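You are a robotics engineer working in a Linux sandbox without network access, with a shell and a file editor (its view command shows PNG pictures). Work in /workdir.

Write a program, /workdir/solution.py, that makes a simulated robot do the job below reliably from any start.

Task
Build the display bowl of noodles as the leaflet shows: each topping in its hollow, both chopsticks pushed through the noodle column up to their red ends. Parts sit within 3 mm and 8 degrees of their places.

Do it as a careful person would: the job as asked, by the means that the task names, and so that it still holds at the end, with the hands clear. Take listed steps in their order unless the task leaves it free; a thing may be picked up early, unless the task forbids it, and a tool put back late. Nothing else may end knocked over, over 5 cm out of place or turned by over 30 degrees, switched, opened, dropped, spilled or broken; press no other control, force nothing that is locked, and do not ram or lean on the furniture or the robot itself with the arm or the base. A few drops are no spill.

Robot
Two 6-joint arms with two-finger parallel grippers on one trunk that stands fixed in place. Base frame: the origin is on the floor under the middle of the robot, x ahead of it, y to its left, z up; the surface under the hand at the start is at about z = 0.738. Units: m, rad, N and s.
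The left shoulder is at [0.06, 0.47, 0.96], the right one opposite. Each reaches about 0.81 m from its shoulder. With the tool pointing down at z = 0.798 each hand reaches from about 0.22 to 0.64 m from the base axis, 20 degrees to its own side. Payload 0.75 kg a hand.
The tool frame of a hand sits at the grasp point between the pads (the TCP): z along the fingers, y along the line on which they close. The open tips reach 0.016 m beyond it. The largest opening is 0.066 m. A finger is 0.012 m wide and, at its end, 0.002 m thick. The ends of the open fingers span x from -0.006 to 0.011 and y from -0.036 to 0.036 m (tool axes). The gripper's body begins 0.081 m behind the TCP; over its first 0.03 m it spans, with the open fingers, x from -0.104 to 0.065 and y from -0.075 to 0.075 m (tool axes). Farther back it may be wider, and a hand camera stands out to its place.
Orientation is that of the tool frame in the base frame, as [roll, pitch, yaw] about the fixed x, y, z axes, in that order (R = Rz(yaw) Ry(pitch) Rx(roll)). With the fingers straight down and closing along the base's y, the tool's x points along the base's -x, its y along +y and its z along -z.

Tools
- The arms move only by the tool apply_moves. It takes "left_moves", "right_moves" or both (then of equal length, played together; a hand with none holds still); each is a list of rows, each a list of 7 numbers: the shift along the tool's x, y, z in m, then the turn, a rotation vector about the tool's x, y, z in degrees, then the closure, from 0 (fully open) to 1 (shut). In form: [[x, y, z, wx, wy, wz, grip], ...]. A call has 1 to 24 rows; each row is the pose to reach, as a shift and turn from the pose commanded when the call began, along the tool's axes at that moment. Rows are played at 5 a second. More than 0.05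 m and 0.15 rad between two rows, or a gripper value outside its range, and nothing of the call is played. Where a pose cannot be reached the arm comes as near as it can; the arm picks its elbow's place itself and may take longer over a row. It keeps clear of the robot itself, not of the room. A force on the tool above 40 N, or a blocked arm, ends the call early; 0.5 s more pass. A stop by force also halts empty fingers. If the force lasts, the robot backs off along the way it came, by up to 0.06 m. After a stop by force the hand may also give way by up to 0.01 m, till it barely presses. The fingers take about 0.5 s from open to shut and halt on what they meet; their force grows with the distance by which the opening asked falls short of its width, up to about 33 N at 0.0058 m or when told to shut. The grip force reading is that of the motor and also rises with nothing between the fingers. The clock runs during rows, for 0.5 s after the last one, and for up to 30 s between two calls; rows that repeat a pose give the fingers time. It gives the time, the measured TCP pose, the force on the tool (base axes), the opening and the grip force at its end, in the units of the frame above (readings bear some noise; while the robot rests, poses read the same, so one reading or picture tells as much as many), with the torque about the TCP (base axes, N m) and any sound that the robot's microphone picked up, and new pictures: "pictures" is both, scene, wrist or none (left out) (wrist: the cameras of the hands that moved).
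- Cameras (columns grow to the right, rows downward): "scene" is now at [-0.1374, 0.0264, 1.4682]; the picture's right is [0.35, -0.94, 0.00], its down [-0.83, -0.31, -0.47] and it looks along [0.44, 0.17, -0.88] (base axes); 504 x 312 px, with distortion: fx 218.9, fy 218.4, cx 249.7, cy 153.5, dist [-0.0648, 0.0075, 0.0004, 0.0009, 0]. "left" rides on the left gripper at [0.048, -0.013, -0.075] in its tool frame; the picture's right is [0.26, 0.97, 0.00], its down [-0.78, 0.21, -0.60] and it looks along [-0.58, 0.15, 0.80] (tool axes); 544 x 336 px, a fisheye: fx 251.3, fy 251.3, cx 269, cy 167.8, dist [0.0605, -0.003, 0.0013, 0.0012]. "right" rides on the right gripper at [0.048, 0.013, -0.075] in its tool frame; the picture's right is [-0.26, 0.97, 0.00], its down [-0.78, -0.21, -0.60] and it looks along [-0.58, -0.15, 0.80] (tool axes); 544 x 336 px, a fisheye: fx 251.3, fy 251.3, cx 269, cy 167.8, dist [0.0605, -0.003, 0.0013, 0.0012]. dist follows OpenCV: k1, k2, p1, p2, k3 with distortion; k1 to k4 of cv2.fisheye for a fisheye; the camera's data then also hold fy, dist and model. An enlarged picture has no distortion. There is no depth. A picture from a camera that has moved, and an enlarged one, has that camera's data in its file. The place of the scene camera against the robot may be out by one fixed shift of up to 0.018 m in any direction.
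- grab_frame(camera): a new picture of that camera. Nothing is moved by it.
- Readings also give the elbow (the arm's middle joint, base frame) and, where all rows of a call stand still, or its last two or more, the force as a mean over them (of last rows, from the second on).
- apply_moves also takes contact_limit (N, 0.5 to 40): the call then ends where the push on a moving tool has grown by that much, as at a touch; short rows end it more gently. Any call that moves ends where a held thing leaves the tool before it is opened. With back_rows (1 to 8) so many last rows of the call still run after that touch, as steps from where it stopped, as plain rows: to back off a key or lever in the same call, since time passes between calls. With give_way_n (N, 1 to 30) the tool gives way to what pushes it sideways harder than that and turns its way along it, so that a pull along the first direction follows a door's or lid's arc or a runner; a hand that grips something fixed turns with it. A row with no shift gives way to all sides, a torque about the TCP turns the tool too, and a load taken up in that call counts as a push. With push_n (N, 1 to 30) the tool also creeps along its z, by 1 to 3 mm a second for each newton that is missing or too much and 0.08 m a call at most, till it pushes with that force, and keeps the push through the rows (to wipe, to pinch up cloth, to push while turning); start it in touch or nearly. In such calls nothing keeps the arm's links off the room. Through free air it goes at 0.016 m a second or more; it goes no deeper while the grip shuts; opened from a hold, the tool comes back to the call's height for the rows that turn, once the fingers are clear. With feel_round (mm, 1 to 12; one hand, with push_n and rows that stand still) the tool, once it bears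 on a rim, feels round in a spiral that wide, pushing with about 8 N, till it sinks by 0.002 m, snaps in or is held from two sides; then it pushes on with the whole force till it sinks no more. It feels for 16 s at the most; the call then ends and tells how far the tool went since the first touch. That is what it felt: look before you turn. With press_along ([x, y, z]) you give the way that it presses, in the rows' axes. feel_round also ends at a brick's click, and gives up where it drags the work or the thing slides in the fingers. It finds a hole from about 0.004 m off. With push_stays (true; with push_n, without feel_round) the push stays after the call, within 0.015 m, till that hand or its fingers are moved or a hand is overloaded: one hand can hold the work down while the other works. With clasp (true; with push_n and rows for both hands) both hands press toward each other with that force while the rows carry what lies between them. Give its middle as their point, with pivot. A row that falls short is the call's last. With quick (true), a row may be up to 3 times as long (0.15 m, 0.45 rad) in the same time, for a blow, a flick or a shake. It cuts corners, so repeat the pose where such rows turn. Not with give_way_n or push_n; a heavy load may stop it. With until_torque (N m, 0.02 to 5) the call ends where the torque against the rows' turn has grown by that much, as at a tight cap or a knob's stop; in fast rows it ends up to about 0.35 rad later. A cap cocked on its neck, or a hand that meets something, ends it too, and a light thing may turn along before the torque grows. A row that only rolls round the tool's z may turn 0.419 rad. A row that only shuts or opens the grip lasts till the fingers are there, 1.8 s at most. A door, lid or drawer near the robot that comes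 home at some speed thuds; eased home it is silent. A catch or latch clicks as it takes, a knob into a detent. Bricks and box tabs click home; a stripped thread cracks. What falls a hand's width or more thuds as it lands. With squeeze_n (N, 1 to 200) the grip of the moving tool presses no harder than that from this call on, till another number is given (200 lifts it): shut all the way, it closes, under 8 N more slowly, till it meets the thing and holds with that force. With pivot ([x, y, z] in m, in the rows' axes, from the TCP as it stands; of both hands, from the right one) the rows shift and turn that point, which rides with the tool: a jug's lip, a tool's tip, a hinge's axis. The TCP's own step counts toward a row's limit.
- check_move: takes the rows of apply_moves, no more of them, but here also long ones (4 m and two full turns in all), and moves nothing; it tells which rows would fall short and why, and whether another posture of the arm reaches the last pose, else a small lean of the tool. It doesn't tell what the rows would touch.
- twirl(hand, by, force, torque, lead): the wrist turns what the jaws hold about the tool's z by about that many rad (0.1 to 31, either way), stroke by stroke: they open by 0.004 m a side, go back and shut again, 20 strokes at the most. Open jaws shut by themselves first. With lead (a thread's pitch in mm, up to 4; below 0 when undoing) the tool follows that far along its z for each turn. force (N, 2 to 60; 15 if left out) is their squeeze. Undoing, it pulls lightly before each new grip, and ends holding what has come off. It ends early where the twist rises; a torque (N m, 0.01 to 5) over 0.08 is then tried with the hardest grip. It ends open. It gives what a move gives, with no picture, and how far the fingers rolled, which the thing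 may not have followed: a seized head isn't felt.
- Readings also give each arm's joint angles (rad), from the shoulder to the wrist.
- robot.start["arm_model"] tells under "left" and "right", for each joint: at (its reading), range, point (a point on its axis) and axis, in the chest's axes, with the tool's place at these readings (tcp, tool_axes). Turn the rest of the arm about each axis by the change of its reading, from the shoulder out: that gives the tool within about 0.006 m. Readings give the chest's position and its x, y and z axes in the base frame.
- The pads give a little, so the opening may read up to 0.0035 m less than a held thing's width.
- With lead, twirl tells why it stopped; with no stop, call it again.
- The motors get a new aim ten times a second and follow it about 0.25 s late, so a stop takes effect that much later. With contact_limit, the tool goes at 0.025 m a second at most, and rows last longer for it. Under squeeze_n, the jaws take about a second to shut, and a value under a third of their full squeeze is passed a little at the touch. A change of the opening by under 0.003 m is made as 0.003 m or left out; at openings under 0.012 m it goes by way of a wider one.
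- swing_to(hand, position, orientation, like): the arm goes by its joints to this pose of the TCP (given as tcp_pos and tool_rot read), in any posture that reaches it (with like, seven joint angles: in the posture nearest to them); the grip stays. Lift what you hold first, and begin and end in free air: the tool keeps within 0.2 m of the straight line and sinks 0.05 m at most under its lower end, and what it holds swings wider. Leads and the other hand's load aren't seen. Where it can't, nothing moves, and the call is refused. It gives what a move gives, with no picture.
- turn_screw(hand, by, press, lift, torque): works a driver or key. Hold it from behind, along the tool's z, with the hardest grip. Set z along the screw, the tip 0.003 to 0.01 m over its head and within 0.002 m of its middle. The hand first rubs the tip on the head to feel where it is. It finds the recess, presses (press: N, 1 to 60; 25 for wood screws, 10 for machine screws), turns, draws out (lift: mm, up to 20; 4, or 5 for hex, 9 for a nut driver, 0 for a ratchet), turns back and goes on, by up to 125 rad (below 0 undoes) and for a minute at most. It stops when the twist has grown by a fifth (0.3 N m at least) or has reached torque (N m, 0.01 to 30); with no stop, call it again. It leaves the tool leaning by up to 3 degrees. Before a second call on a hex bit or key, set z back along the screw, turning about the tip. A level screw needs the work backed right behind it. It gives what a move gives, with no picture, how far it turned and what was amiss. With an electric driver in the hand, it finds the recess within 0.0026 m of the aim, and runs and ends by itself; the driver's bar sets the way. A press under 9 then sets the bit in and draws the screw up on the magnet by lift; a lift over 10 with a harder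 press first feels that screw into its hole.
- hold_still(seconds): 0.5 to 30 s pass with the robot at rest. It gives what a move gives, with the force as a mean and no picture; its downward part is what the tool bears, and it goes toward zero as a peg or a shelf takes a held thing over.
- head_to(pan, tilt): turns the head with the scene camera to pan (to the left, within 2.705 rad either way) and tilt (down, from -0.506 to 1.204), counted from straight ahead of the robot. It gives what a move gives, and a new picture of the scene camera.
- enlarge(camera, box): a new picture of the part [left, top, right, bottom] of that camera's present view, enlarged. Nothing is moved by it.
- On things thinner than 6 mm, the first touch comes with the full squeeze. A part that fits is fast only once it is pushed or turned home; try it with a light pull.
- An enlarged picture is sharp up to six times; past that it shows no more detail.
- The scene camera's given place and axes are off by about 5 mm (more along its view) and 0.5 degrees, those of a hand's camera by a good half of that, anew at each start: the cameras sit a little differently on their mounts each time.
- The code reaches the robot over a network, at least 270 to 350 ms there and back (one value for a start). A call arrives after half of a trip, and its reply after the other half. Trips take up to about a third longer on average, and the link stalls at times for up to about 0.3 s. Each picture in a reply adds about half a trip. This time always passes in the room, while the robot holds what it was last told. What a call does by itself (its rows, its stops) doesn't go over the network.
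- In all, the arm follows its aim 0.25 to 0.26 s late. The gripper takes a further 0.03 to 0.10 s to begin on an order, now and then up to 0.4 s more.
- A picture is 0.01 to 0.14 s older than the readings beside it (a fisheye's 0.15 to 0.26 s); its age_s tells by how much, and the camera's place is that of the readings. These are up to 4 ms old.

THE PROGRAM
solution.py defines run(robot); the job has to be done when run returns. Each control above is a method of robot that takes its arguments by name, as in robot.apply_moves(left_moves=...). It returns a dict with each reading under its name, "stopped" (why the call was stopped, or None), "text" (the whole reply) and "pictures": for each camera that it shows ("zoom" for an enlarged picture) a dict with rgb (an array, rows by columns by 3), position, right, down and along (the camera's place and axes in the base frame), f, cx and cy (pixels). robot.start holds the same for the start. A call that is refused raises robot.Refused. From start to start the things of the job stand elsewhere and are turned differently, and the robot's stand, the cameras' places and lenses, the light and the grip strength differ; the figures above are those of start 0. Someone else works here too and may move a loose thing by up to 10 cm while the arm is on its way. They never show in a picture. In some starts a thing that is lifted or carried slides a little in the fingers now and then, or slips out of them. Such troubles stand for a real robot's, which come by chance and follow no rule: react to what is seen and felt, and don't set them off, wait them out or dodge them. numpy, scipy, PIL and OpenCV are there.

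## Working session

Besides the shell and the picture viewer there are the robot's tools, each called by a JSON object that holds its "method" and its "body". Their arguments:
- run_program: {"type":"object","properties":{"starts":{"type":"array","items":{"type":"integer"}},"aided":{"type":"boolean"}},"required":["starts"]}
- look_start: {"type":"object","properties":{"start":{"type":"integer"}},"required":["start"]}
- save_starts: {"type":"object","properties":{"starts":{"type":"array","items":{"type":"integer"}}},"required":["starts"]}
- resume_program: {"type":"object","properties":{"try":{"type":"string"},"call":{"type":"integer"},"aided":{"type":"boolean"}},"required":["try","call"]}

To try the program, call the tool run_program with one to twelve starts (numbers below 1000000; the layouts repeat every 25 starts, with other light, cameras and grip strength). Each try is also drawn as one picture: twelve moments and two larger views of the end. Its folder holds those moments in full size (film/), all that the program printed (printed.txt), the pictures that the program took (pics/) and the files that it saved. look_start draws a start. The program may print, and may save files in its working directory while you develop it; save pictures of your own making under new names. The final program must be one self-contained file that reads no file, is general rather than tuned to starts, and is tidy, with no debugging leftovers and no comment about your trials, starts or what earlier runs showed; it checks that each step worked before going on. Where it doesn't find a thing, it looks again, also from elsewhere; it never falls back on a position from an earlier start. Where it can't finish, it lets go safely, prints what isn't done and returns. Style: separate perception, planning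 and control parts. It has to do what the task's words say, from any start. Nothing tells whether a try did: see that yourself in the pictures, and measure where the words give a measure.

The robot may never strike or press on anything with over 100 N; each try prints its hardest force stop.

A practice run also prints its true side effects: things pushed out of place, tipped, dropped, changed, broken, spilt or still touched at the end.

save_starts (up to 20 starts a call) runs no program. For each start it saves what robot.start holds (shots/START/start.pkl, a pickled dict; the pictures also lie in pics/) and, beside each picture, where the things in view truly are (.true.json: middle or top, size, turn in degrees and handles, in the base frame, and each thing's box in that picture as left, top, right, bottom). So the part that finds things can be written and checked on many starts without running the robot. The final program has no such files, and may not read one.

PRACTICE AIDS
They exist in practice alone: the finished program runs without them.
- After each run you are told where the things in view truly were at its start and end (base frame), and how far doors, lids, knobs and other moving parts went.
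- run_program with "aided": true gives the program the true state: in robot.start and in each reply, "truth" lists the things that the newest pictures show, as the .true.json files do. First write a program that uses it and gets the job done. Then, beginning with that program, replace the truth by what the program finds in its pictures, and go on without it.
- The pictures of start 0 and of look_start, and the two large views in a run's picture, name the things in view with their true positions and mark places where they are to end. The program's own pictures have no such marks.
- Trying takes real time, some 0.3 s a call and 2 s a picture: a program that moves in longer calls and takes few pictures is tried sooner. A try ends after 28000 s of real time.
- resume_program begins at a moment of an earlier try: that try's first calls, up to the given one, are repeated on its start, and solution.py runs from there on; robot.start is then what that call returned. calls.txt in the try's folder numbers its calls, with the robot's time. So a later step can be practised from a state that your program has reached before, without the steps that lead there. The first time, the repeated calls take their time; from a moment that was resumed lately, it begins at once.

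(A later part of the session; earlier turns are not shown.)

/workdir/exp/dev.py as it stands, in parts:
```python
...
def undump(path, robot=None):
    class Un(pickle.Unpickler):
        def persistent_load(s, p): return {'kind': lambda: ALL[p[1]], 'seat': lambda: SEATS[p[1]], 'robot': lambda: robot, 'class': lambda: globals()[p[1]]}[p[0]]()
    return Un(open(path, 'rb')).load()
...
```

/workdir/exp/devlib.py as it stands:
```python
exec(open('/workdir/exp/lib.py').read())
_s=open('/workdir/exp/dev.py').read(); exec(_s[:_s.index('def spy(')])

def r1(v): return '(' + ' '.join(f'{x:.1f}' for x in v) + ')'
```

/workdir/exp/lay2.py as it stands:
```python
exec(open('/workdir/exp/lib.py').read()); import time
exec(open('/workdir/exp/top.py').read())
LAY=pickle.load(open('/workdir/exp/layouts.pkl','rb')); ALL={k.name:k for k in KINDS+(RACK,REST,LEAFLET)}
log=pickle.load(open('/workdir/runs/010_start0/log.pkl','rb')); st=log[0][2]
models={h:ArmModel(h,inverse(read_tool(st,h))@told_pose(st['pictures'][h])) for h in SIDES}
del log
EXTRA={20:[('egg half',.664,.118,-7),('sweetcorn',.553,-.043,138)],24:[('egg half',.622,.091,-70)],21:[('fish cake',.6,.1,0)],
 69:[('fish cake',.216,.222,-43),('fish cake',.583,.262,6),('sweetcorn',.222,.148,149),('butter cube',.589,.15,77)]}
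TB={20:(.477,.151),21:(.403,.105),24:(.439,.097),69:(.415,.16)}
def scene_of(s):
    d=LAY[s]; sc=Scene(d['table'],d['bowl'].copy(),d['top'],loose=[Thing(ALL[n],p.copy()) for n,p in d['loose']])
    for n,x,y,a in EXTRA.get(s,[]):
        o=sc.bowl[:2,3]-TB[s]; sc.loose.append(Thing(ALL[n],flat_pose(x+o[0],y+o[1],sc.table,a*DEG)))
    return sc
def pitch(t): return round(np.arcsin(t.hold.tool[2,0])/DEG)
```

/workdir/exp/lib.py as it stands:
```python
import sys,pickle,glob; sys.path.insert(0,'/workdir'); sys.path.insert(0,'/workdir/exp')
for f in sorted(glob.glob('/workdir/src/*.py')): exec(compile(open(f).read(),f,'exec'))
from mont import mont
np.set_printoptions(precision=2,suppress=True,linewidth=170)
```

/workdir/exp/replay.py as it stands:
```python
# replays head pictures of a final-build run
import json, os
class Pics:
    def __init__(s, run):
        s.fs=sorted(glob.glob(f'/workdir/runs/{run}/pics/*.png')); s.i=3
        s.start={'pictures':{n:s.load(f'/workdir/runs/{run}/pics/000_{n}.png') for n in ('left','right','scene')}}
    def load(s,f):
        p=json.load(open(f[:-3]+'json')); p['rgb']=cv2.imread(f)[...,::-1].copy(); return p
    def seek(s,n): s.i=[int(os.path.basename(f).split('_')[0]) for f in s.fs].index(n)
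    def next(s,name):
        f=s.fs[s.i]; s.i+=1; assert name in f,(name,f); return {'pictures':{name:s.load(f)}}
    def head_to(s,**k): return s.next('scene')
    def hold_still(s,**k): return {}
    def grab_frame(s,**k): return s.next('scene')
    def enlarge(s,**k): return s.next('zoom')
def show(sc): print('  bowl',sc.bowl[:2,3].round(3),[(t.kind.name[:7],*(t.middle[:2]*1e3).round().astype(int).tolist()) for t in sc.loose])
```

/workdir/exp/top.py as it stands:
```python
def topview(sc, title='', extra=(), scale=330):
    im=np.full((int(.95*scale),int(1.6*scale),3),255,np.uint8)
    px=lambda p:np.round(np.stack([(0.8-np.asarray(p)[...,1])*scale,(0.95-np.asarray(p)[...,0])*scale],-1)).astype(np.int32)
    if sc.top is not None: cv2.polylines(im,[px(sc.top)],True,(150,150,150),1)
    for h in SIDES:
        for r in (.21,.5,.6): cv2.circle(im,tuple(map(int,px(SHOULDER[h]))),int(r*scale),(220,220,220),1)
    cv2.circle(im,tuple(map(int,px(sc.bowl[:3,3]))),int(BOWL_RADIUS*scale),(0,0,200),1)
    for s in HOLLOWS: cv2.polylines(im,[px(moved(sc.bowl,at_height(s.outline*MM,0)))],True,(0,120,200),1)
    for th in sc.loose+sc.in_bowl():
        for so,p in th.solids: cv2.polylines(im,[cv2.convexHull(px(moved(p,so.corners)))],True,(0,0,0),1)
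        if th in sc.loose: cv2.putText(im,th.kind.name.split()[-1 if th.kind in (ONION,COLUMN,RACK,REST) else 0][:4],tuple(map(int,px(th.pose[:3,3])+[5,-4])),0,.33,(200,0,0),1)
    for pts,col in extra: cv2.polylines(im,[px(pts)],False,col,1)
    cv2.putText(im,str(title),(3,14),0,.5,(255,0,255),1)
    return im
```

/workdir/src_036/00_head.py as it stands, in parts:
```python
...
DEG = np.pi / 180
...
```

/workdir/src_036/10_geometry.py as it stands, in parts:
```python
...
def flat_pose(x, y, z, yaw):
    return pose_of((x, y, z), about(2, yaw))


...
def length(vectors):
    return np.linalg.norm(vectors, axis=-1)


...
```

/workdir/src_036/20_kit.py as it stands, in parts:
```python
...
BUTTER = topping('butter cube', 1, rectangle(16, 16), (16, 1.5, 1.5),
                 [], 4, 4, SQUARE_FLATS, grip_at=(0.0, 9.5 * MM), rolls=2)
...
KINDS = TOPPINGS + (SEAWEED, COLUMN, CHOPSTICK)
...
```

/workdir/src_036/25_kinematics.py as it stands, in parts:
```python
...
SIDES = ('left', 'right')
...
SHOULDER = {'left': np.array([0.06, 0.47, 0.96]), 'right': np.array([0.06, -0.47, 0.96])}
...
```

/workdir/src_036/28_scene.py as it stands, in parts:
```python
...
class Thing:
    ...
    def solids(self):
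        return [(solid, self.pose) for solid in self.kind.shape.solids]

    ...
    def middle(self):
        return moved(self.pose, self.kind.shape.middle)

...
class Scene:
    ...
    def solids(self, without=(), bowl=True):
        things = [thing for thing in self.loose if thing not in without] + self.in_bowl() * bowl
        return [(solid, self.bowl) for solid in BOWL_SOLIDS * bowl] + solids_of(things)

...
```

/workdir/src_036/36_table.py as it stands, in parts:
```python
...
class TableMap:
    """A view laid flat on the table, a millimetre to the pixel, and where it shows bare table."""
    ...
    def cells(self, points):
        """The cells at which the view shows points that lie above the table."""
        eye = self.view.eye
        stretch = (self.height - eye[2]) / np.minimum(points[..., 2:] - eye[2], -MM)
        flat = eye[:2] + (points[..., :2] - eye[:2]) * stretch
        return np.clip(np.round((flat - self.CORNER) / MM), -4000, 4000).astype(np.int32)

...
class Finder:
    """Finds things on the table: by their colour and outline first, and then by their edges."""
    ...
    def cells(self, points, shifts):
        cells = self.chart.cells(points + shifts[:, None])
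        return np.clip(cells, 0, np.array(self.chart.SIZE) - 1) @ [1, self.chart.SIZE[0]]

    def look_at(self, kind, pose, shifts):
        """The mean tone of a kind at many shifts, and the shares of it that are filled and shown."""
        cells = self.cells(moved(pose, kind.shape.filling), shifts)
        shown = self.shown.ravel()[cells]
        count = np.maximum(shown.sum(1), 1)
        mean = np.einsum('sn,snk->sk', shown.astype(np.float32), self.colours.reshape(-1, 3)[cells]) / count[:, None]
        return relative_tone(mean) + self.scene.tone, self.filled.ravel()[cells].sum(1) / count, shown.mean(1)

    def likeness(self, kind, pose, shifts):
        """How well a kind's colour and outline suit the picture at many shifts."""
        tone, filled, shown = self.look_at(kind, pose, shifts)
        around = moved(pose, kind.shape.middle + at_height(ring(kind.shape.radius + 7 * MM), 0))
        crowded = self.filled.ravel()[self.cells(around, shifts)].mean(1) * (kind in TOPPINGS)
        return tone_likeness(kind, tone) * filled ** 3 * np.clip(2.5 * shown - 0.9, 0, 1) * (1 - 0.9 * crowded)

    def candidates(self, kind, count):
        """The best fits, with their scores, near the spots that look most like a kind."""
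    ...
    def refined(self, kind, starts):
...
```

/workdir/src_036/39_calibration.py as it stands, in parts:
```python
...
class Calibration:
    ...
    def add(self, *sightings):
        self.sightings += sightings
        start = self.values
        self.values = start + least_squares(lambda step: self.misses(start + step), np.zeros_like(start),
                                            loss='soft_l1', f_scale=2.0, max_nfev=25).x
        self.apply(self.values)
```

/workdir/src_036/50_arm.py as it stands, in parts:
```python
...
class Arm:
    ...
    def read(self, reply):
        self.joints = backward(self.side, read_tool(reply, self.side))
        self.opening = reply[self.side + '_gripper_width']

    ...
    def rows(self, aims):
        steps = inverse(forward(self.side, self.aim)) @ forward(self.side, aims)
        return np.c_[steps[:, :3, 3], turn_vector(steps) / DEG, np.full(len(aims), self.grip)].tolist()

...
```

View /tmp/a.png

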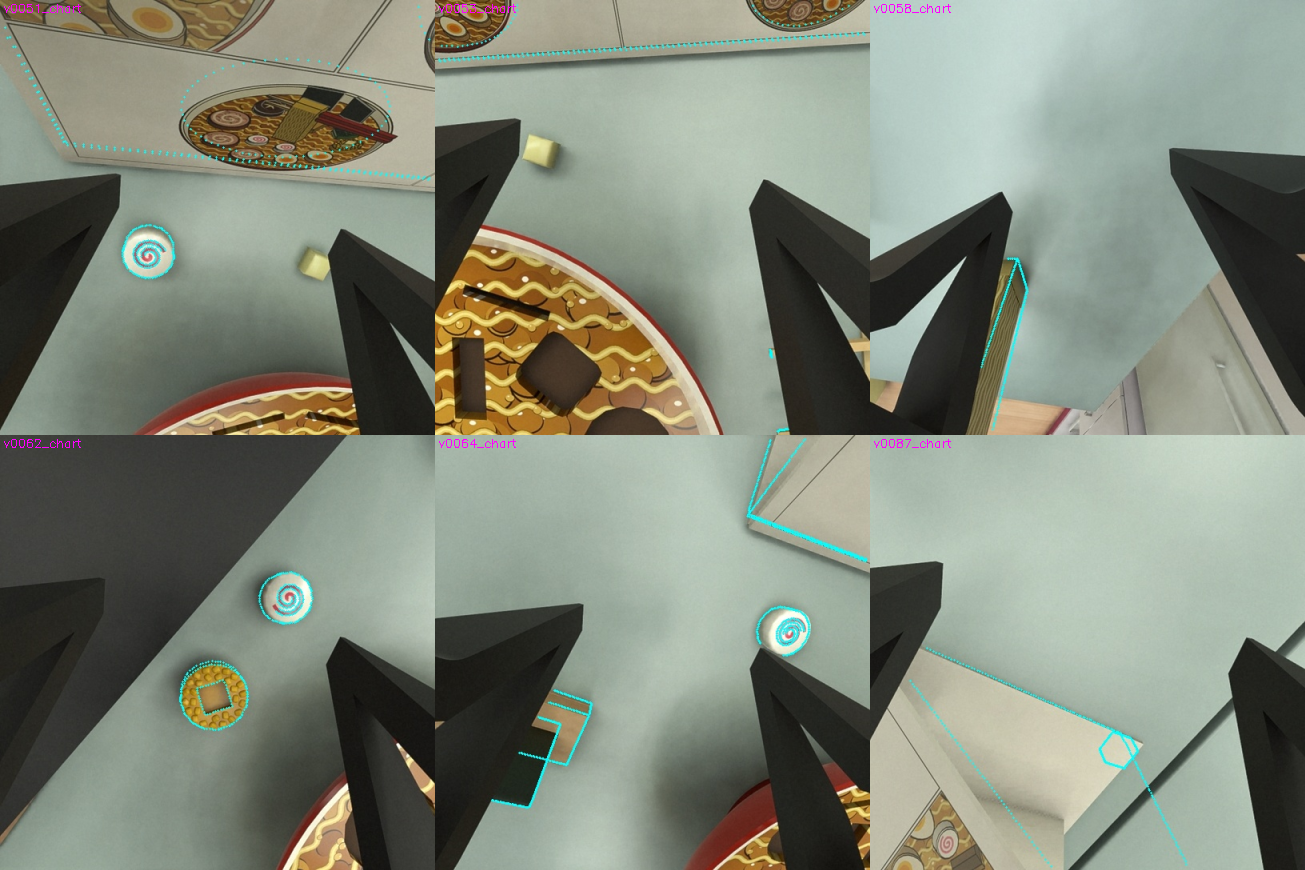

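```bash
cd /workdir
cat > exp/t_r3.py <<'EOF'
exec(open('/workdir/exp/lay2.py').read())
am=st['arm_model']['right']
print([(j['range']) for j in (am['joints'] if 'joints' in am else [v for v in am.values() if isinstance(v,dict)])])
seen=set(); rows=[]
for s in LAY:
    if s%25 in seen: continue
    seen.add(s%25); sc=scene_of(s)
    for t in sc.loose:
        if t.kind in KINDS:
            d=min(length((t.middle-SHOULDER[h])[:2]) for h in SIDES); rows.append((round(d,3),s,t.kind.name,t.middle[:2].round(2).tolist()))
rows.sort(reverse=True)
for r in rows[:22]: print(*r)
print(len(rows),rows[-4:])
EOF
python3 exp/t_r3.py
```

```text
[]
0.735 20 bamboo shoot [0.69, -0.09]
0.732 20 butter cube [0.62, -0.0]
0.725 24 sweetcorn [0.62, -0.01]
0.714 40 fish cake [0.66, 0.09]
0.709 22 fish cake [0.71, 0.19]
0.702 1 mushroom [0.75, 0.33]
0.7 22 butter cube [0.71, -0.21]
0.696 20 egg half [0.67, 0.13]
0.696 4 fish cake [0.67, -0.14]
0.694 9 bamboo shoot [0.71, -0.22]
0.693 24 pork slice [0.75, 0.47]
0.69 39 egg half [0.69, 0.2]
0.69 7 bamboo shoot [0.58, -0.02]
0.69 6 fish cake [0.7, 0.21]
0.69 3 sweetcorn [0.74, -0.36]
0.688 13 seaweed sheet [0.6, 0.05]
0.688 9 egg half [0.73, 0.3]
0.685 21 bamboo shoot [0.64, -0.11]
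0.684 24 egg half [0.63, 0.1]
0.682 3 pork slice [0.73, 0.36]
0.68 2 butter cube [0.66, -0.15]
0.675 41 noodle column [0.73, -0.37]
450 [(np.float64(0.204), 42, 'pork slice', [0.26, 0.47]), (np.float64(0.204), 11, 'fish cake', [0.26, 0.42]), (np.float64(0.199), 19, 'pork slice', [0.24, 0.39]), (np.float64(0.176), 19, 'pork slice', [0.23, 0.52])]
```

```bash
cd /workdir && cat src/37_fallen.py | sed -n 1,142p; cat > exp/t_r4.py <<'EOF'
exec(open('/workdir/exp/devlib.py').read())
ims=[]
for n in (51,53,87):
    view,sc=undump(f'/workdir/runs/038_start69/d{n:04d}_chart.pkl')
    ch=TableMap(view,sc.table,sc.top,sc.solids(),from_near=True); F=Finder(ch,sc)
    at=(.585,.16) if n<80 else (.797,.334)
    c=ch.cells(np.array([*at,sc.table])); sl=np.s_[max(c[1]-70,0):c[1]+70,max(c[0]-70,0):c[0]+70]
    ims+=[np.clip(ch.picture[sl][...,::-1],0,255).astype(np.uint8),(np.dstack([ch.bare[sl],F.filled[sl],F.shown[sl]&~F.behind[sl]])*255).astype(np.uint8)]
    print(n,'cands',[(round(s,2),t.middle) for s,t in F.candidates(BUTTER,5)])
    s,t=F.refined(BUTTER,[flat_pose(*at,sc.table,a*DEG) for a in (0,30,60)]); print(s,t.middle,F.look_at(BUTTER,t.pose,np.zeros((1,3))),F.likeness(BUTTER,t.pose,np.zeros((1,3))),sc.tone,ch.tone)
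cv2.imwrite('/tmp/a.png',np.hstack([cv2.resize(i,(210,210),interpolation=0) for i in ims]))
EOF
python3 exp/t_r4.py
```

```text
# ======================================================================================
# Perception: parts that have fallen, and may lie in any way
# ======================================================================================

def resting_poses(kind, step):
    """The poses in which a kind may lie on one of its faces at the origin, with its ends moved by a step."""
    sides = [heading(angle) * np.pi / 2 for angle in np.arange(0, 2 * np.pi / kind.turns - 0.01, np.pi / 2)]
    tilts = [np.zeros(3)] + sides * (kind is not CHOPSTICK) + [heading(0) * np.pi] * (kind in TOPPINGS)
    poses = []
    for face in (lying(kind, tilt) for tilt in tilts):
        period = 2 * np.pi / (1, kind.looks, kind.turns)[round(face[2, 2])]
        count = max(1, round(period * length(moved(face, kind.shape.corners)[:, :2]).max() / step))
        poses += [flat_pose(0, 0, 0, k * period / count) @ face for k in range(count)]
    return poses


class Spotter(Finder):
    """Spots where a missing part may lie: where something shows that nothing known accounts for."""

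    def __init__(self, chart, scene, noodles):
        super().__init__(chart, scene)
        eye = chart.view.eye
        share = (eye[2] - scene.bowl[2, 3]) / (eye[2] - scene.table)
        surface = chart.mapped(lambda points: eye + (points - eye) * share)
        in_bowl = length(surface - scene.bowl[:3, 3].astype(np.float32)) < NOODLE_RADIUS
        self.floor = np.where(in_bowl, scene.bowl[2, 3] + 4 * MM, scene.table)
        bowl = [(solid, scene.bowl) for solid in BOWL_SOLIDS]
        in_bowl &= chart.valid & ~chart.shadow(bowl[1:], 2) & (not chart.from_near)
        margin = 6 if chart.from_near else 2
        self.known = chart.shadow(scene.solids(bowl=False), margin) & ~chart.shadow(bowl, 2) & chart.valid
        self.known |= chart.shadow(solids_of(scene.in_bowl() + scene.strays()), 2) & in_bowl
        self.open = (self.shown & ~chart.shadow(bowl, margin) | in_bowl) & ~self.known
        self.strange = (self.filled | in_bowl & noodles.covered(chart.view, scene.bowl, surface)) & self.open
        if chart.from_near:
            self.behind = cv2.dilate(self.behind.astype(np.uint8), np.ones((71, 71))) > 0
        edges = chart.sharp & ~self.behind & (cv2.erode(self.open.astype(np.uint8), disc(3)) > 0)
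        self.from_edges = cv2.distanceTransform((~edges).astype(np.uint8), cv2.DIST_L2, 3) * MM
        self.tones = relative_tone(cv2.GaussianBlur(self.colours, (0, 0), 2.0)) + scene.tone.astype(np.float32)

    def signs_of(self, kind):
        """For each cell, how much it speaks for a kind lying there, from -1 to 1."""
        alike = tone_likeness(kind, self.tones)
        strange = self.strange & (self.from_edges < np.median(np.ptp(kind.shape.corners, axis=0)) / 2)
        on_known = self.known * 0.7 * alike * (alike > tone_likeness(RACK, self.tones) + 0.2)
        things = self.scene.loose + self.scene.in_bowl() + self.scene.cleared
        twins = self.chart.shadow(solids_of(thing for thing in things if thing.kind is kind), 3)
        return (strange * (0.7 + 0.3 * alike) + on_known) * ~(twins | self.behind) - (self.open & ~strange)

    def suspect(self, kind):
        """How likely the likeliest place of a kind is, and the thing as it would lie there."""
        signs, eye = self.signs_of(kind), self.chart.view.eye
        chosen = cv2.blur(signs, (5, 5)) > 0.25
        spots, floors = self.chart.spots(chosen, 3), self.floor[::3, ::3][chosen[::3, ::3]]
        found = [(0.0, None)]
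        for pose in resting_poses(kind, 6 * MM) if len(spots) else []:
            filling = moved(pose, kind.shape.filling)
            middle = filling.mean(0)
            around = at_height(grown(outline_around(moved(pose, kind.shape.corners)), 9 * MM), middle[2])
            shares = (eye[2] - floors - middle[2]) / (eye[2] - self.scene.table)
            shifts = eye + (spots - eye) * shares[:, None] - middle
            inner, outer = (signs.ravel()[self.cells(points, shifts)] for points in (filling, around))
            remoteness = self.scene.remoteness(kind, shifts + middle)
            scores = inner.mean(1) - 0.7 * np.maximum(outer, 0).mean(1) - 0.5 * remoteness
            found.append((scores.max(), Thing(kind, shifted(pose, shifts[scores.argmax()]))))
        return max(found, key=lambda pair: pair[0])


def likeliest_suspect(charts, scene, noodles, kinds):
    """How likely the likeliest sign of some missing kinds in some charts is, and the part as it would lie there."""
    spotters = (Spotter(chart, scene, noodles) for chart in charts)
    return max((spotter.suspect(kind) for spotter in spotters for kind in kinds), key=lambda pair: pair[0])


def evidence(view, shape, fit, hidden):
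    """How much of a view speaks for a fit: its support beyond chance times the length of its lines."""
    points, _ = shown_points(view, shape, fit.pose, hidden=hidden)
    if len(points) < 12:
        return 0.0
    gaps = length(np.diff(view.project(moved(fit.pose, points)), axis=0)) * view.pixel_size(fit.pose[:3, 3])
    return (fit.support - 0.35) * np.median(gaps) * len(gaps)


def fit_loosely(view, shape, poses, swivel, hidden):
    """The best fit near some poses, in a view whose camera may be a little off."""
    shifts = shift_grid(4.2 * MM, 0.7 * MM, across_sight(view, moved(poses[0], shape.middle)))
    leeway = np.r_[np.full(3, 3 * MM), np.full(3, swivel)]
    return search_edges([view], shape, poses, shifts, 0.6 * MM, leeway, hidden, pivot=pose_of(shape.middle))


def guess_fallen(view, suspect, twins, hidden):
    """Two poses, one flat on a face and one leaning, in which a view may show a suspected part."""
    def likeliest(poses, reach, blur, count):
        shifts = shift_grid(reach, 1.3 * blur, across_sight(view, suspect.middle))
        scores = np.array([edge_scores(view, shape, pose, shifts, blur) for pose in poses])
        for twin in twins:
            scores *= [length(moved(pose, shape.middle) + shifts - twin.middle) > 10 * MM for pose in poses]
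        return [shifted(poses[k], shifts[scores[k].argmax()]) for k in np.argsort(-scores.max(1))[:count]]

    def varied(poses, by, count):
        turns = np.minimum(by / levers, 0.35)
        return poses + [shifted(turned_in_place(kind, pose, step[:3] * turns), sight * step[3] * 5 * MM)
                        for pose in poses for step in dice.normal(size=(count, 4))]

    def best(poses, swivel):
        fits = [fit_loosely(view, shape, [pose], swivel, hidden) for pose in poses]
        return max(fits, key=lambda fit: evidence(view, shape, fit, hidden)).pose

    kind, shape, dice = suspect.kind, suspect.kind.shape, np.random.default_rng(0)
    levers = length(np.cross((shape.corners - shape.middle)[:, None], np.eye(3))).max(0)
    sight = unit(suspect.middle - view.eye)
    foot = np.r_[suspect.middle[:2], suspect.corners[:, 2].min()]
    flat = [shifted(pose, foot) for pose in resting_poses(kind, 2.5 * MM)]
    level = best(likeliest(flat, 32 * MM, 1.1 * MM, 10), 1 * DEG)
    askew = likeliest(varied(flat[::2], 20 * MM, 2400 // len(flat)), 32 * MM, 1.6 * MM, 24)
    askew += likeliest(varied([level], 6 * MM, 150)[1:], 5 * MM, 1.0 * MM, 6)
    askew = [likeliest(varied([pose], 3 * MM, 20), 4 * MM, 1.0 * MM, 1)[0] for pose in askew]
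    return level, best(likeliest(askew, 2 * MM, 0.8 * MM, 10), 8 * DEG)


def ways_up(kind):
    """For each way up in which a part takes up nearly the same space, the turns in place that lead there."""
    size = np.ptp(kind.shape.corners, axis=0)
    tilts = [turn(tilt) for tilt in [np.zeros(3), heading(0) * np.pi, *at_height(ring(np.pi / 2, 4), 0)]]
    step = np.pi / 16 if kind.grips == ALL_FLATS else 2 * np.pi / max(kind.turns, 2)
    yaws = np.arange(0, 2 * np.pi / kind.looks - 0.01, step)
    return [turn_vector(tilt @ about(2, yaws)) for tilt in tilts if np.abs(np.abs(tilt) @ size - size).max() < 2.5 * MM]


def find_fallen(views, suspect, scene):
    """The fit of a part that lies in any way near where it is suspected, from views of several sides."""
    kind, hidden, found = suspect.kind, scene.screen(suspect, 40 * MM), []
    twins = [thing for thing in scene.loose + scene.in_bowl() if thing.kind is kind and thing is not suspect]
    for guesses in [guess_fallen(view, suspect, twins, hidden) for view in views]:
        for (guess, odds), turns in itertools.product(zip(guesses, (1.0, 0.85)), ways_up(kind)):
            poses = [turned_in_place(kind, guess, each) for each in turns]
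            fits = [fit_loosely(view, kind.shape, poses, 1 * DEG, hidden) for view in views]
            weights = [evidence(view, kind.shape, fit, hidden) for view, fit in zip(views, fits)]
            support = np.mean([fit.support for fit, weight in zip(fits, weights) if weight] or [0])
            pose = fits[np.argmax(weights)].pose
            buried = min(hidden(view, moved(pose, kind.shape.filling)).mean() for view in views) > 0.6
            found.append((odds * sum(weights) * (not buried), Fit(pose, support * (not buried))))
    return max(found, key=lambda pair: pair[0])[1]
51 cands [(np.float64(0.33), array([0.58, 0.27, 0.75])), (np.float64(0.0), array([0.59, 0.16, 0.75])), (np.float64(0.01), array([0.62, 0.34, 0.75])), (np.float64(0.26), array([0.57, 0.28, 0.75])), (np.float64(0.25), array([0.66, 0.12, 0.75]))]
0.0 [0.59 0.16 0.75] (array([[ 0.  ,  0.38, -0.  ]]), array([1.]), array([0.17])) [0.] [-0.08  0.06  0.  ] [-0.09  0.1   0.  ]
53 cands [(np.float64(0.0), array([0.59, 0.17, 0.75]))]
0.0 [0.59 0.17 0.75] (array([[0.01, 0.31, 0.28]]), array([1.]), array([0.03])) [0.] [-0.08  0.06  0.  ] [-0.08  0.08  0.  ]
87 cands [(np.float64(0.38), array([0.8 , 0.33, 0.75]))]
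0.3758683366443442 [0.8  0.33 0.75] (array([[0.02, 0.1 , 0.2 ]]), array([1.]), array([1.])) [0.42] [-0.08  0.06  0.  ] [-0.08  0.07  0.  ]
```

View /tmp/a.png

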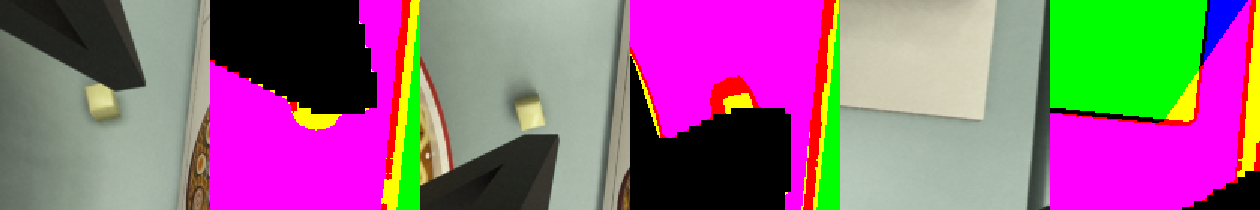

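```bash
cd /workdir && python3 - <<'EOF'
import pickle
log=pickle.load(open('/workdir/runs/010_start0/log.pkl','rb')); st=log[0][2]
am=st['arm_model']['right']
print({k:(v if k=='range' else '..') for k,v in am.items()})
EOF
grep -n "JOINT_HIGH\|JOINT_LOW\|STEEPEST\|holds_of\|banks_of\|\.bank\b" src/*.py | cut -c1-150; sed -n '/def find_lying/,/def find_bowl/p' src/38_eyes.py; sed -n 1,77p src/39_calibration.py; sed -n 93,110p src/20_kit.py
```

```text
{'at': '..', 'range': [[-3.05433, 3.05433], [-1.81514, 1.22173], [0.0, 0.0], [0.03491, 3.10669], [-3.05433, 3.05433], [-1.8326, 2.19911], [-3.05433, 3.05433]], 'point': '..', 'axis': '..', 'slides': '..', 'tcp': '..', 'tool_axes': '..'}
src/25_kinematics.py:11:JOINT_LOW = np.array([-2.9, -1.7, 0.4, -2.9, 0.15, -3.0])
src/25_kinematics.py:12:JOINT_HIGH = np.array([2.9, 1.2, 2.85, 2.9, 2.1, 3.0])
src/40_room.py:66:    return np.clip(np.unwrap(model.joints(tools), axis=0), np.minimum(JOINT_LOW, start), np.maximum(JOINT_HIGH, start))
src/42_transfers.py:5:STEEPEST = np.cos(56 * DEG)
src/42_transfers.py:33:        return self.thing.pose @ self.bank @ self.hold.tool
src/42_transfers.py:42:def holds_of(kind):
src/42_transfers.py:48:            point[2] = point[2] + 4 * MM * abs(np.sin(pitch)) if np.cos(pitch) > STEEPEST else kind.height / 2
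src/42_transfers.py:59:def banks_of(kind):
src/42_transfers.py:61:    grip, thin = pose_of(UP * kind.grip_at[1]), np.array([hold.width < 10 * MM for hold in holds_of(kind)])
src/42_transfers.py:92:    slack = np.minimum(joints - JOINT_LOW, JOINT_HIGH - joints)
src/42_transfers.py:144:        tools = np.asarray(poses)[:, None] @ np.array([hold.tool for hold in holds_of(thing.kind)])
src/42_transfers.py:146:        sizes = np.round(np.asarray(openings) / MM).astype(int) * (tools[..., 2, 2] < -STEEPEST)
src/42_transfers.py:174:        holds, lies = holds_of(thing.kind), Thing(thing.kind, poses[0])
src/42_transfers.py:184:        home, holds = self.scene.host_of(seat) @ seat.home, holds_of(seat.kind)
src/42_transfers.py:201:        found, holds = [], holds_of(thing.kind)
src/42_transfers.py:202:        banks, bank_costs = banks_of(thing.kind)
src/42_transfers.py:247:    banks, bank_costs = banks_of(thing.kind)
src/55_hands.py:158:        self.origin = thing.pose @ transfer.bank
    def find_lying(self, view, thing, scene, reach):
        """The fit of a thing that lies within a reach of where it is thought to be."""
        kind, shape = thing.kind, thing.kind.shape
        hidden, rocking = scene.screen(thing, reach), (3 if thing.leans else 0.7) * DEG
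        leeway = np.r_[reach, reach, 4 * MM, rocking, rocking, 15 * DEG]
        step = 2.5 * MM / length((thing.corners - thing.middle)[:, :2]).max()
        starts = [shifted(thing.turned(UP * k * step), unit(thing.middle - view.eye) * deeper * MM)
                  for k in (-1, 0, 1) for deeper in (-6, 0, 6)]
        across = across_sight(view, thing.middle)
        shifts = shift_grid(reach, 1 * MM, across)
        fit = search_edges([view], shape, starts, shifts, 0.8 * MM, leeway, hidden, pivot=thing.level)
        if kind in TOPPINGS and tilt_of(thing.pose) < 30 * DEG:
            yaws = np.arange(0, 2 * np.pi / kind.looks, 1.2 * MM / kind.radius)
            turned = search_edges([view], shape, [fit.pose @ flat_pose(0, 0, 0, yaw) for yaw in yaws],
                                  shift_grid(1.5 * MM, 0.5 * MM, across), 0.4 * MM, leeway, hidden)
            fit = max(fit, turned, key=lambda each: each.support)
        return fit

    def find_held(self, views, kind, pose, reach, hidden=None):
        """The fit of a part between the fingers, where it can shift along the pads and swivel."""
        def fit(swivels, reach):
            starts = [pad @ pose_of(rotation=about(1, angle)) @ inverse(pad) @ pose for angle in swivels]
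            leeway = np.r_[reach, 1 * MM, reach, 1 * DEG, 2 * DEG, 2 * DEG]
            shifts = shift_grid(reach, 0.7 * MM, pad[:3, [0, 2]].T)
            return search_edges(views, kind.shape, starts, shifts, 0.6 * MM, leeway, hidden, pivot=inverse(pose) @ pad)

        pad, step = self.arm.tool @ pose_of(PAD), min(2 * MM / kind.shape.radius, 4 * DEG)
        best = fit([0], reach).unless(fit(np.arange(-4, 5) * step, reach + 2 * MM))
        return best if best.support > 0.65 else best.unless(fit(np.arange(-24 * DEG, 25 * DEG, step), 12 * MM))
# ======================================================================================
# Perception: where the hands truly are
# ======================================================================================

@dataclass
class Sighting:
    """A thing's pose as a hand's camera saw it, and its pose as the head saw it."""
    side: str
    joints: np.ndarray
    in_camera: np.ndarray
    pose: np.ndarray
    error: np.ndarray


class ArmModel:
    """Where a hand truly is at given joint readings.

    The errors are those of the readings, of the sag under the arm's weight, and of the
    hand's seat on the wrist.
    """
    LEEWAY = np.repeat([1.5 * DEG, 3 * DEG, 0.03, 3 * MM, 0.6 * DEG], [3, 3, 6, 3, 3])

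    def __init__(self, side, mount):
        self.side, self.mount = side, mount
        self.adjust(np.eye(4), np.zeros(len(self.LEEWAY)))

    def adjust(self, base, errors):
        self.base, self.offsets, self.sag, self.seat = base, errors[:6], errors[6:12], step_pose(errors[12:])

    def tool(self, joints):
        true = joints + self.offsets + self.sag * weight_levers(self.side, joints)
        return self.base @ forward(self.side, true) @ self.seat

    def camera(self, joints):
        return self.tool(joints) @ self.mount

    def joints(self, tool):
        joints = backward(self.side, inverse(self.base) @ tool @ inverse(self.seat)) - self.offsets
        return wrap(joints - self.sag * weight_levers(self.side, joints))


class Calibration:
    """Fits the models of both arms, and their place under the head, to all sightings so far."""
    LEEWAY = np.r_[np.full(3, 12 * MM), np.full(3, 0.6 * DEG), ArmModel.LEEWAY, ArmModel.LEEWAY]

    def __init__(self, models, head):
        self.models, self.head = models, pose_of(head)
        self.sightings = []
        self.values = np.zeros(len(self.LEEWAY))

    def apply(self, values):
        errors = values * self.LEEWAY
        base = self.head @ step_pose(errors[:6]) @ inverse(self.head)
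        for side, part in zip(SIDES, np.split(errors[6:], 2)):
            self.models[side].adjust(base, part)

    def misses(self, values):
        self.apply(values)
        misses = [values]
        for side in SIDES:
            own = [(each.joints, each.in_camera, each.pose, each.error) for each in self.sightings if each.side == side]
            if own:
                joints, in_camera, pose, error = map(np.array, zip(*own))
                off = inverse(pose) @ self.models[side].camera(joints) @ in_camera
                misses.append((np.c_[off[:, :3, 3], turn_vector(off)] / error).ravel())
        return np.concatenate(misses)

    def forget(self, side):
        self.sightings = [each for each in self.sightings if each.side != side]
        self.add()

    def add(self, *sightings):
        self.sightings += sightings
        start = self.values
        self.values = start + least_squares(lambda step: self.misses(start + step), np.zeros_like(start),
                                            loss='soft_l1', f_scale=2.0, max_nfev=25).x
        self.apply(self.values)
              1, 1, SQUARE_FLATS, grip_at=(-3.9 * MM, 9.0 * MM))
PORK = topping('pork slice', 3, sixteen_sides(25), (15.7, 1.1, 1.1),
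               [loop(ring(22.37, 48), 15.7)] + spiral(19.29, 9.7, 3.0, 15.7, 560), 16, 1, ALL_FLATS)
ONION = topping('spring onion', 1, cut_square(32, 3.6), (15, 2.4, 1.6),
                [loop(ring(r, 12) + at, 15) for at in PALE_RINGS for r in (3.55, 1.9)], 4, 1, SQUARE_FLATS)
BUTTER = topping('butter cube', 1, rectangle(16, 16), (16, 1.5, 1.5),
                 [], 4, 4, SQUARE_FLATS, grip_at=(0.0, 9.5 * MM), rolls=2)
CORN = Kind('sweetcorn', 1, sixteen_sides(21), Shape(
    [bevelled(sixteen_sides(21), 14.8, 0, 0, 0.7)],
    [loop(sixteen_sides(21), 14.8), loop(rectangle(17.66, 17.66), 14.8)]), 4, 4, ALL_FLATS)
MUSHROOM = Kind('mushroom', 1, sixteen_sides(18), Shape(
    [loft(sixteen_sides(18), [(0, 0), (13.5, 0), (17.1, 2.1), (20, 6)])],
    [loop(ring(1, 12) * np.tile([11.36, 2.77], 6)[:, None], 20)]), 16, 2, ALL_FLATS)
SEAWEED = Kind('seaweed sheet', 2, rectangle(42, 4), Shape(
    [bevelled(rectangle(42, 4), 68, 1.5, 1, 1)]), 2, 2, SQUARE_FLATS, (0.0, 34 * MM), 4 * MM, 2)
COLUMN = Kind('noodle column', 1, rectangle(36, 24), column_shape(), 2, 2, SQUARE_FLATS, (0.0, 66 * MM))
COLUMN_CAP = np.array(list(itertools.product(range(-15, 16, 3), range(-8, 9, 2), [127]))) * MM
CHOPSTICK = Kind('chopstick', 2, rectangle(200, 8) + [25, 0], Shape(
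```

{"method": "save_starts", "body": {"starts": [45,70,95,120,145,170,195,220]}}

```text
shots/45: start.pkl, pics/000_scene.true.json, pics/000_right.true.json, pics/000_left.true.json
shots/70: start.pkl, pics/000_scene.true.json, pics/000_right.true.json, pics/000_left.true.json
shots/95: start.pkl, pics/000_scene.true.json, pics/000_right.true.json, pics/000_left.true.json
shots/120: start.pkl, pics/000_scene.true.json, pics/000_right.true.json, pics/000_left.true.json
shots/145: start.pkl, pics/000_scene.true.json, pics/000_right.true.json, pics/000_left.true.json
shots/170: start.pkl, pics/000_scene.true.json, pics/000_right.true.json, pics/000_left.true.json
shots/195: start.pkl, pics/000_scene.true.json, pics/000_right.true.json, pics/000_left.true.json
shots/220: start.pkl, pics/000_scene.true.json, pics/000_right.true.json, pics/000_left.true.json
```

```bash
cd /workdir && python3 - <<'EOF'
import json,glob
for s in (45,70,95,120,145,170,195,220):
    o={}
    for f in glob.glob(f'shots/{s}/**/*.true.json',recursive=True):
        d=json.load(open(f)); d=d if isinstance(d,list) else d.get('things',d)
        for t in d:
            if any(k in t['name'] for k in ('bamboo','butter','bowl')): o[(t['name'][-11:],*t.get('middle',[]))]=t.get('turn',t.get('turned'))
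    print(s,list(o))
EOF
```

```text
45 [('isplay bowl',), ('amboo shoot',)]
70 [('isplay bowl',), ('butter cube',), ('amboo shoot',)]
95 [('isplay bowl',), ('butter cube',), ('amboo shoot',)]
120 [('isplay bowl',), ('amboo shoot',)]
145 [('isplay bowl',), ('butter cube',), ('amboo shoot',)]
170 [('isplay bowl',), ('butter cube',), ('amboo shoot',)]
195 [('isplay bowl',), ('butter cube',), ('amboo shoot',)]
220 [('isplay bowl',), ('amboo shoot',)]
```

```bash
cd /workdir && python3 - <<'EOF'
import json,glob
d=json.load(open('shots/70/pics/000_scene.true.json')); print(str(d)[:300])
for s in (45,70,95,120,145,170,195,220):
    o=set()
    for f in glob.glob(f'shots/{s}/**/*.true.json',recursive=True):
        d=json.load(open(f)); d=d if isinstance(d,list) else d.get('things',d)
        for t in d:
            if any(k in t['name'] for k in ('bamboo','butter')): o.add((t['name'][8:12],*[v for k,v in t.items() if isinstance(v,list) and len(v)==3][0]))
    print(s,sorted(o))
EOF
```

```text
{'time_s': 0.0, 'things': [{'name': 'red display bowl', 'centre': [0.477, 0.151, 0.79], 'size': [0.27, 0.27, 0.085], 'yaw': -85.0, 'tilt': 0, 'foot_top_z': [0.748, 0.833], 'box': [215, 139, 303, 204]}, {'name': 'plastic pork slice', 'centre': [0.321, 0.374, 0.756], 'size': [0.049, 0.049, 0.016], 'ya
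45 [('bamb', 0.347, -0.283, 0.756), ('bamb', 0.688, -0.1, 0.756)]
70 [('bamb', 0.347, -0.283, 0.756), ('bamb', 0.687, -0.101, 0.756), ('butt', 0.621, -0.013, 0.756)]
95 [('bamb', 0.347, -0.283, 0.756), ('bamb', 0.688, -0.1, 0.756), ('butt', 0.621, -0.013, 0.756)]
120 [('bamb', 0.347, -0.283, 0.756), ('bamb', 0.687, -0.101, 0.756)]
145 [('bamb', 0.347, -0.283, 0.756), ('bamb', 0.688, -0.1, 0.756), ('butt', 0.621, -0.013, 0.756)]
170 [('bamb', 0.347, -0.283, 0.756), ('bamb', 0.687, -0.101, 0.756), ('butt', 0.621, -0.013, 0.756)]
195 [('bamb', 0.347, -0.283, 0.756), ('bamb', 0.688, -0.1, 0.756), ('butt', 0.621, -0.013, 0.756)]
220 [('bamb', 0.347, -0.283, 0.756), ('bamb', 0.688, -0.1, 0.756)]
```

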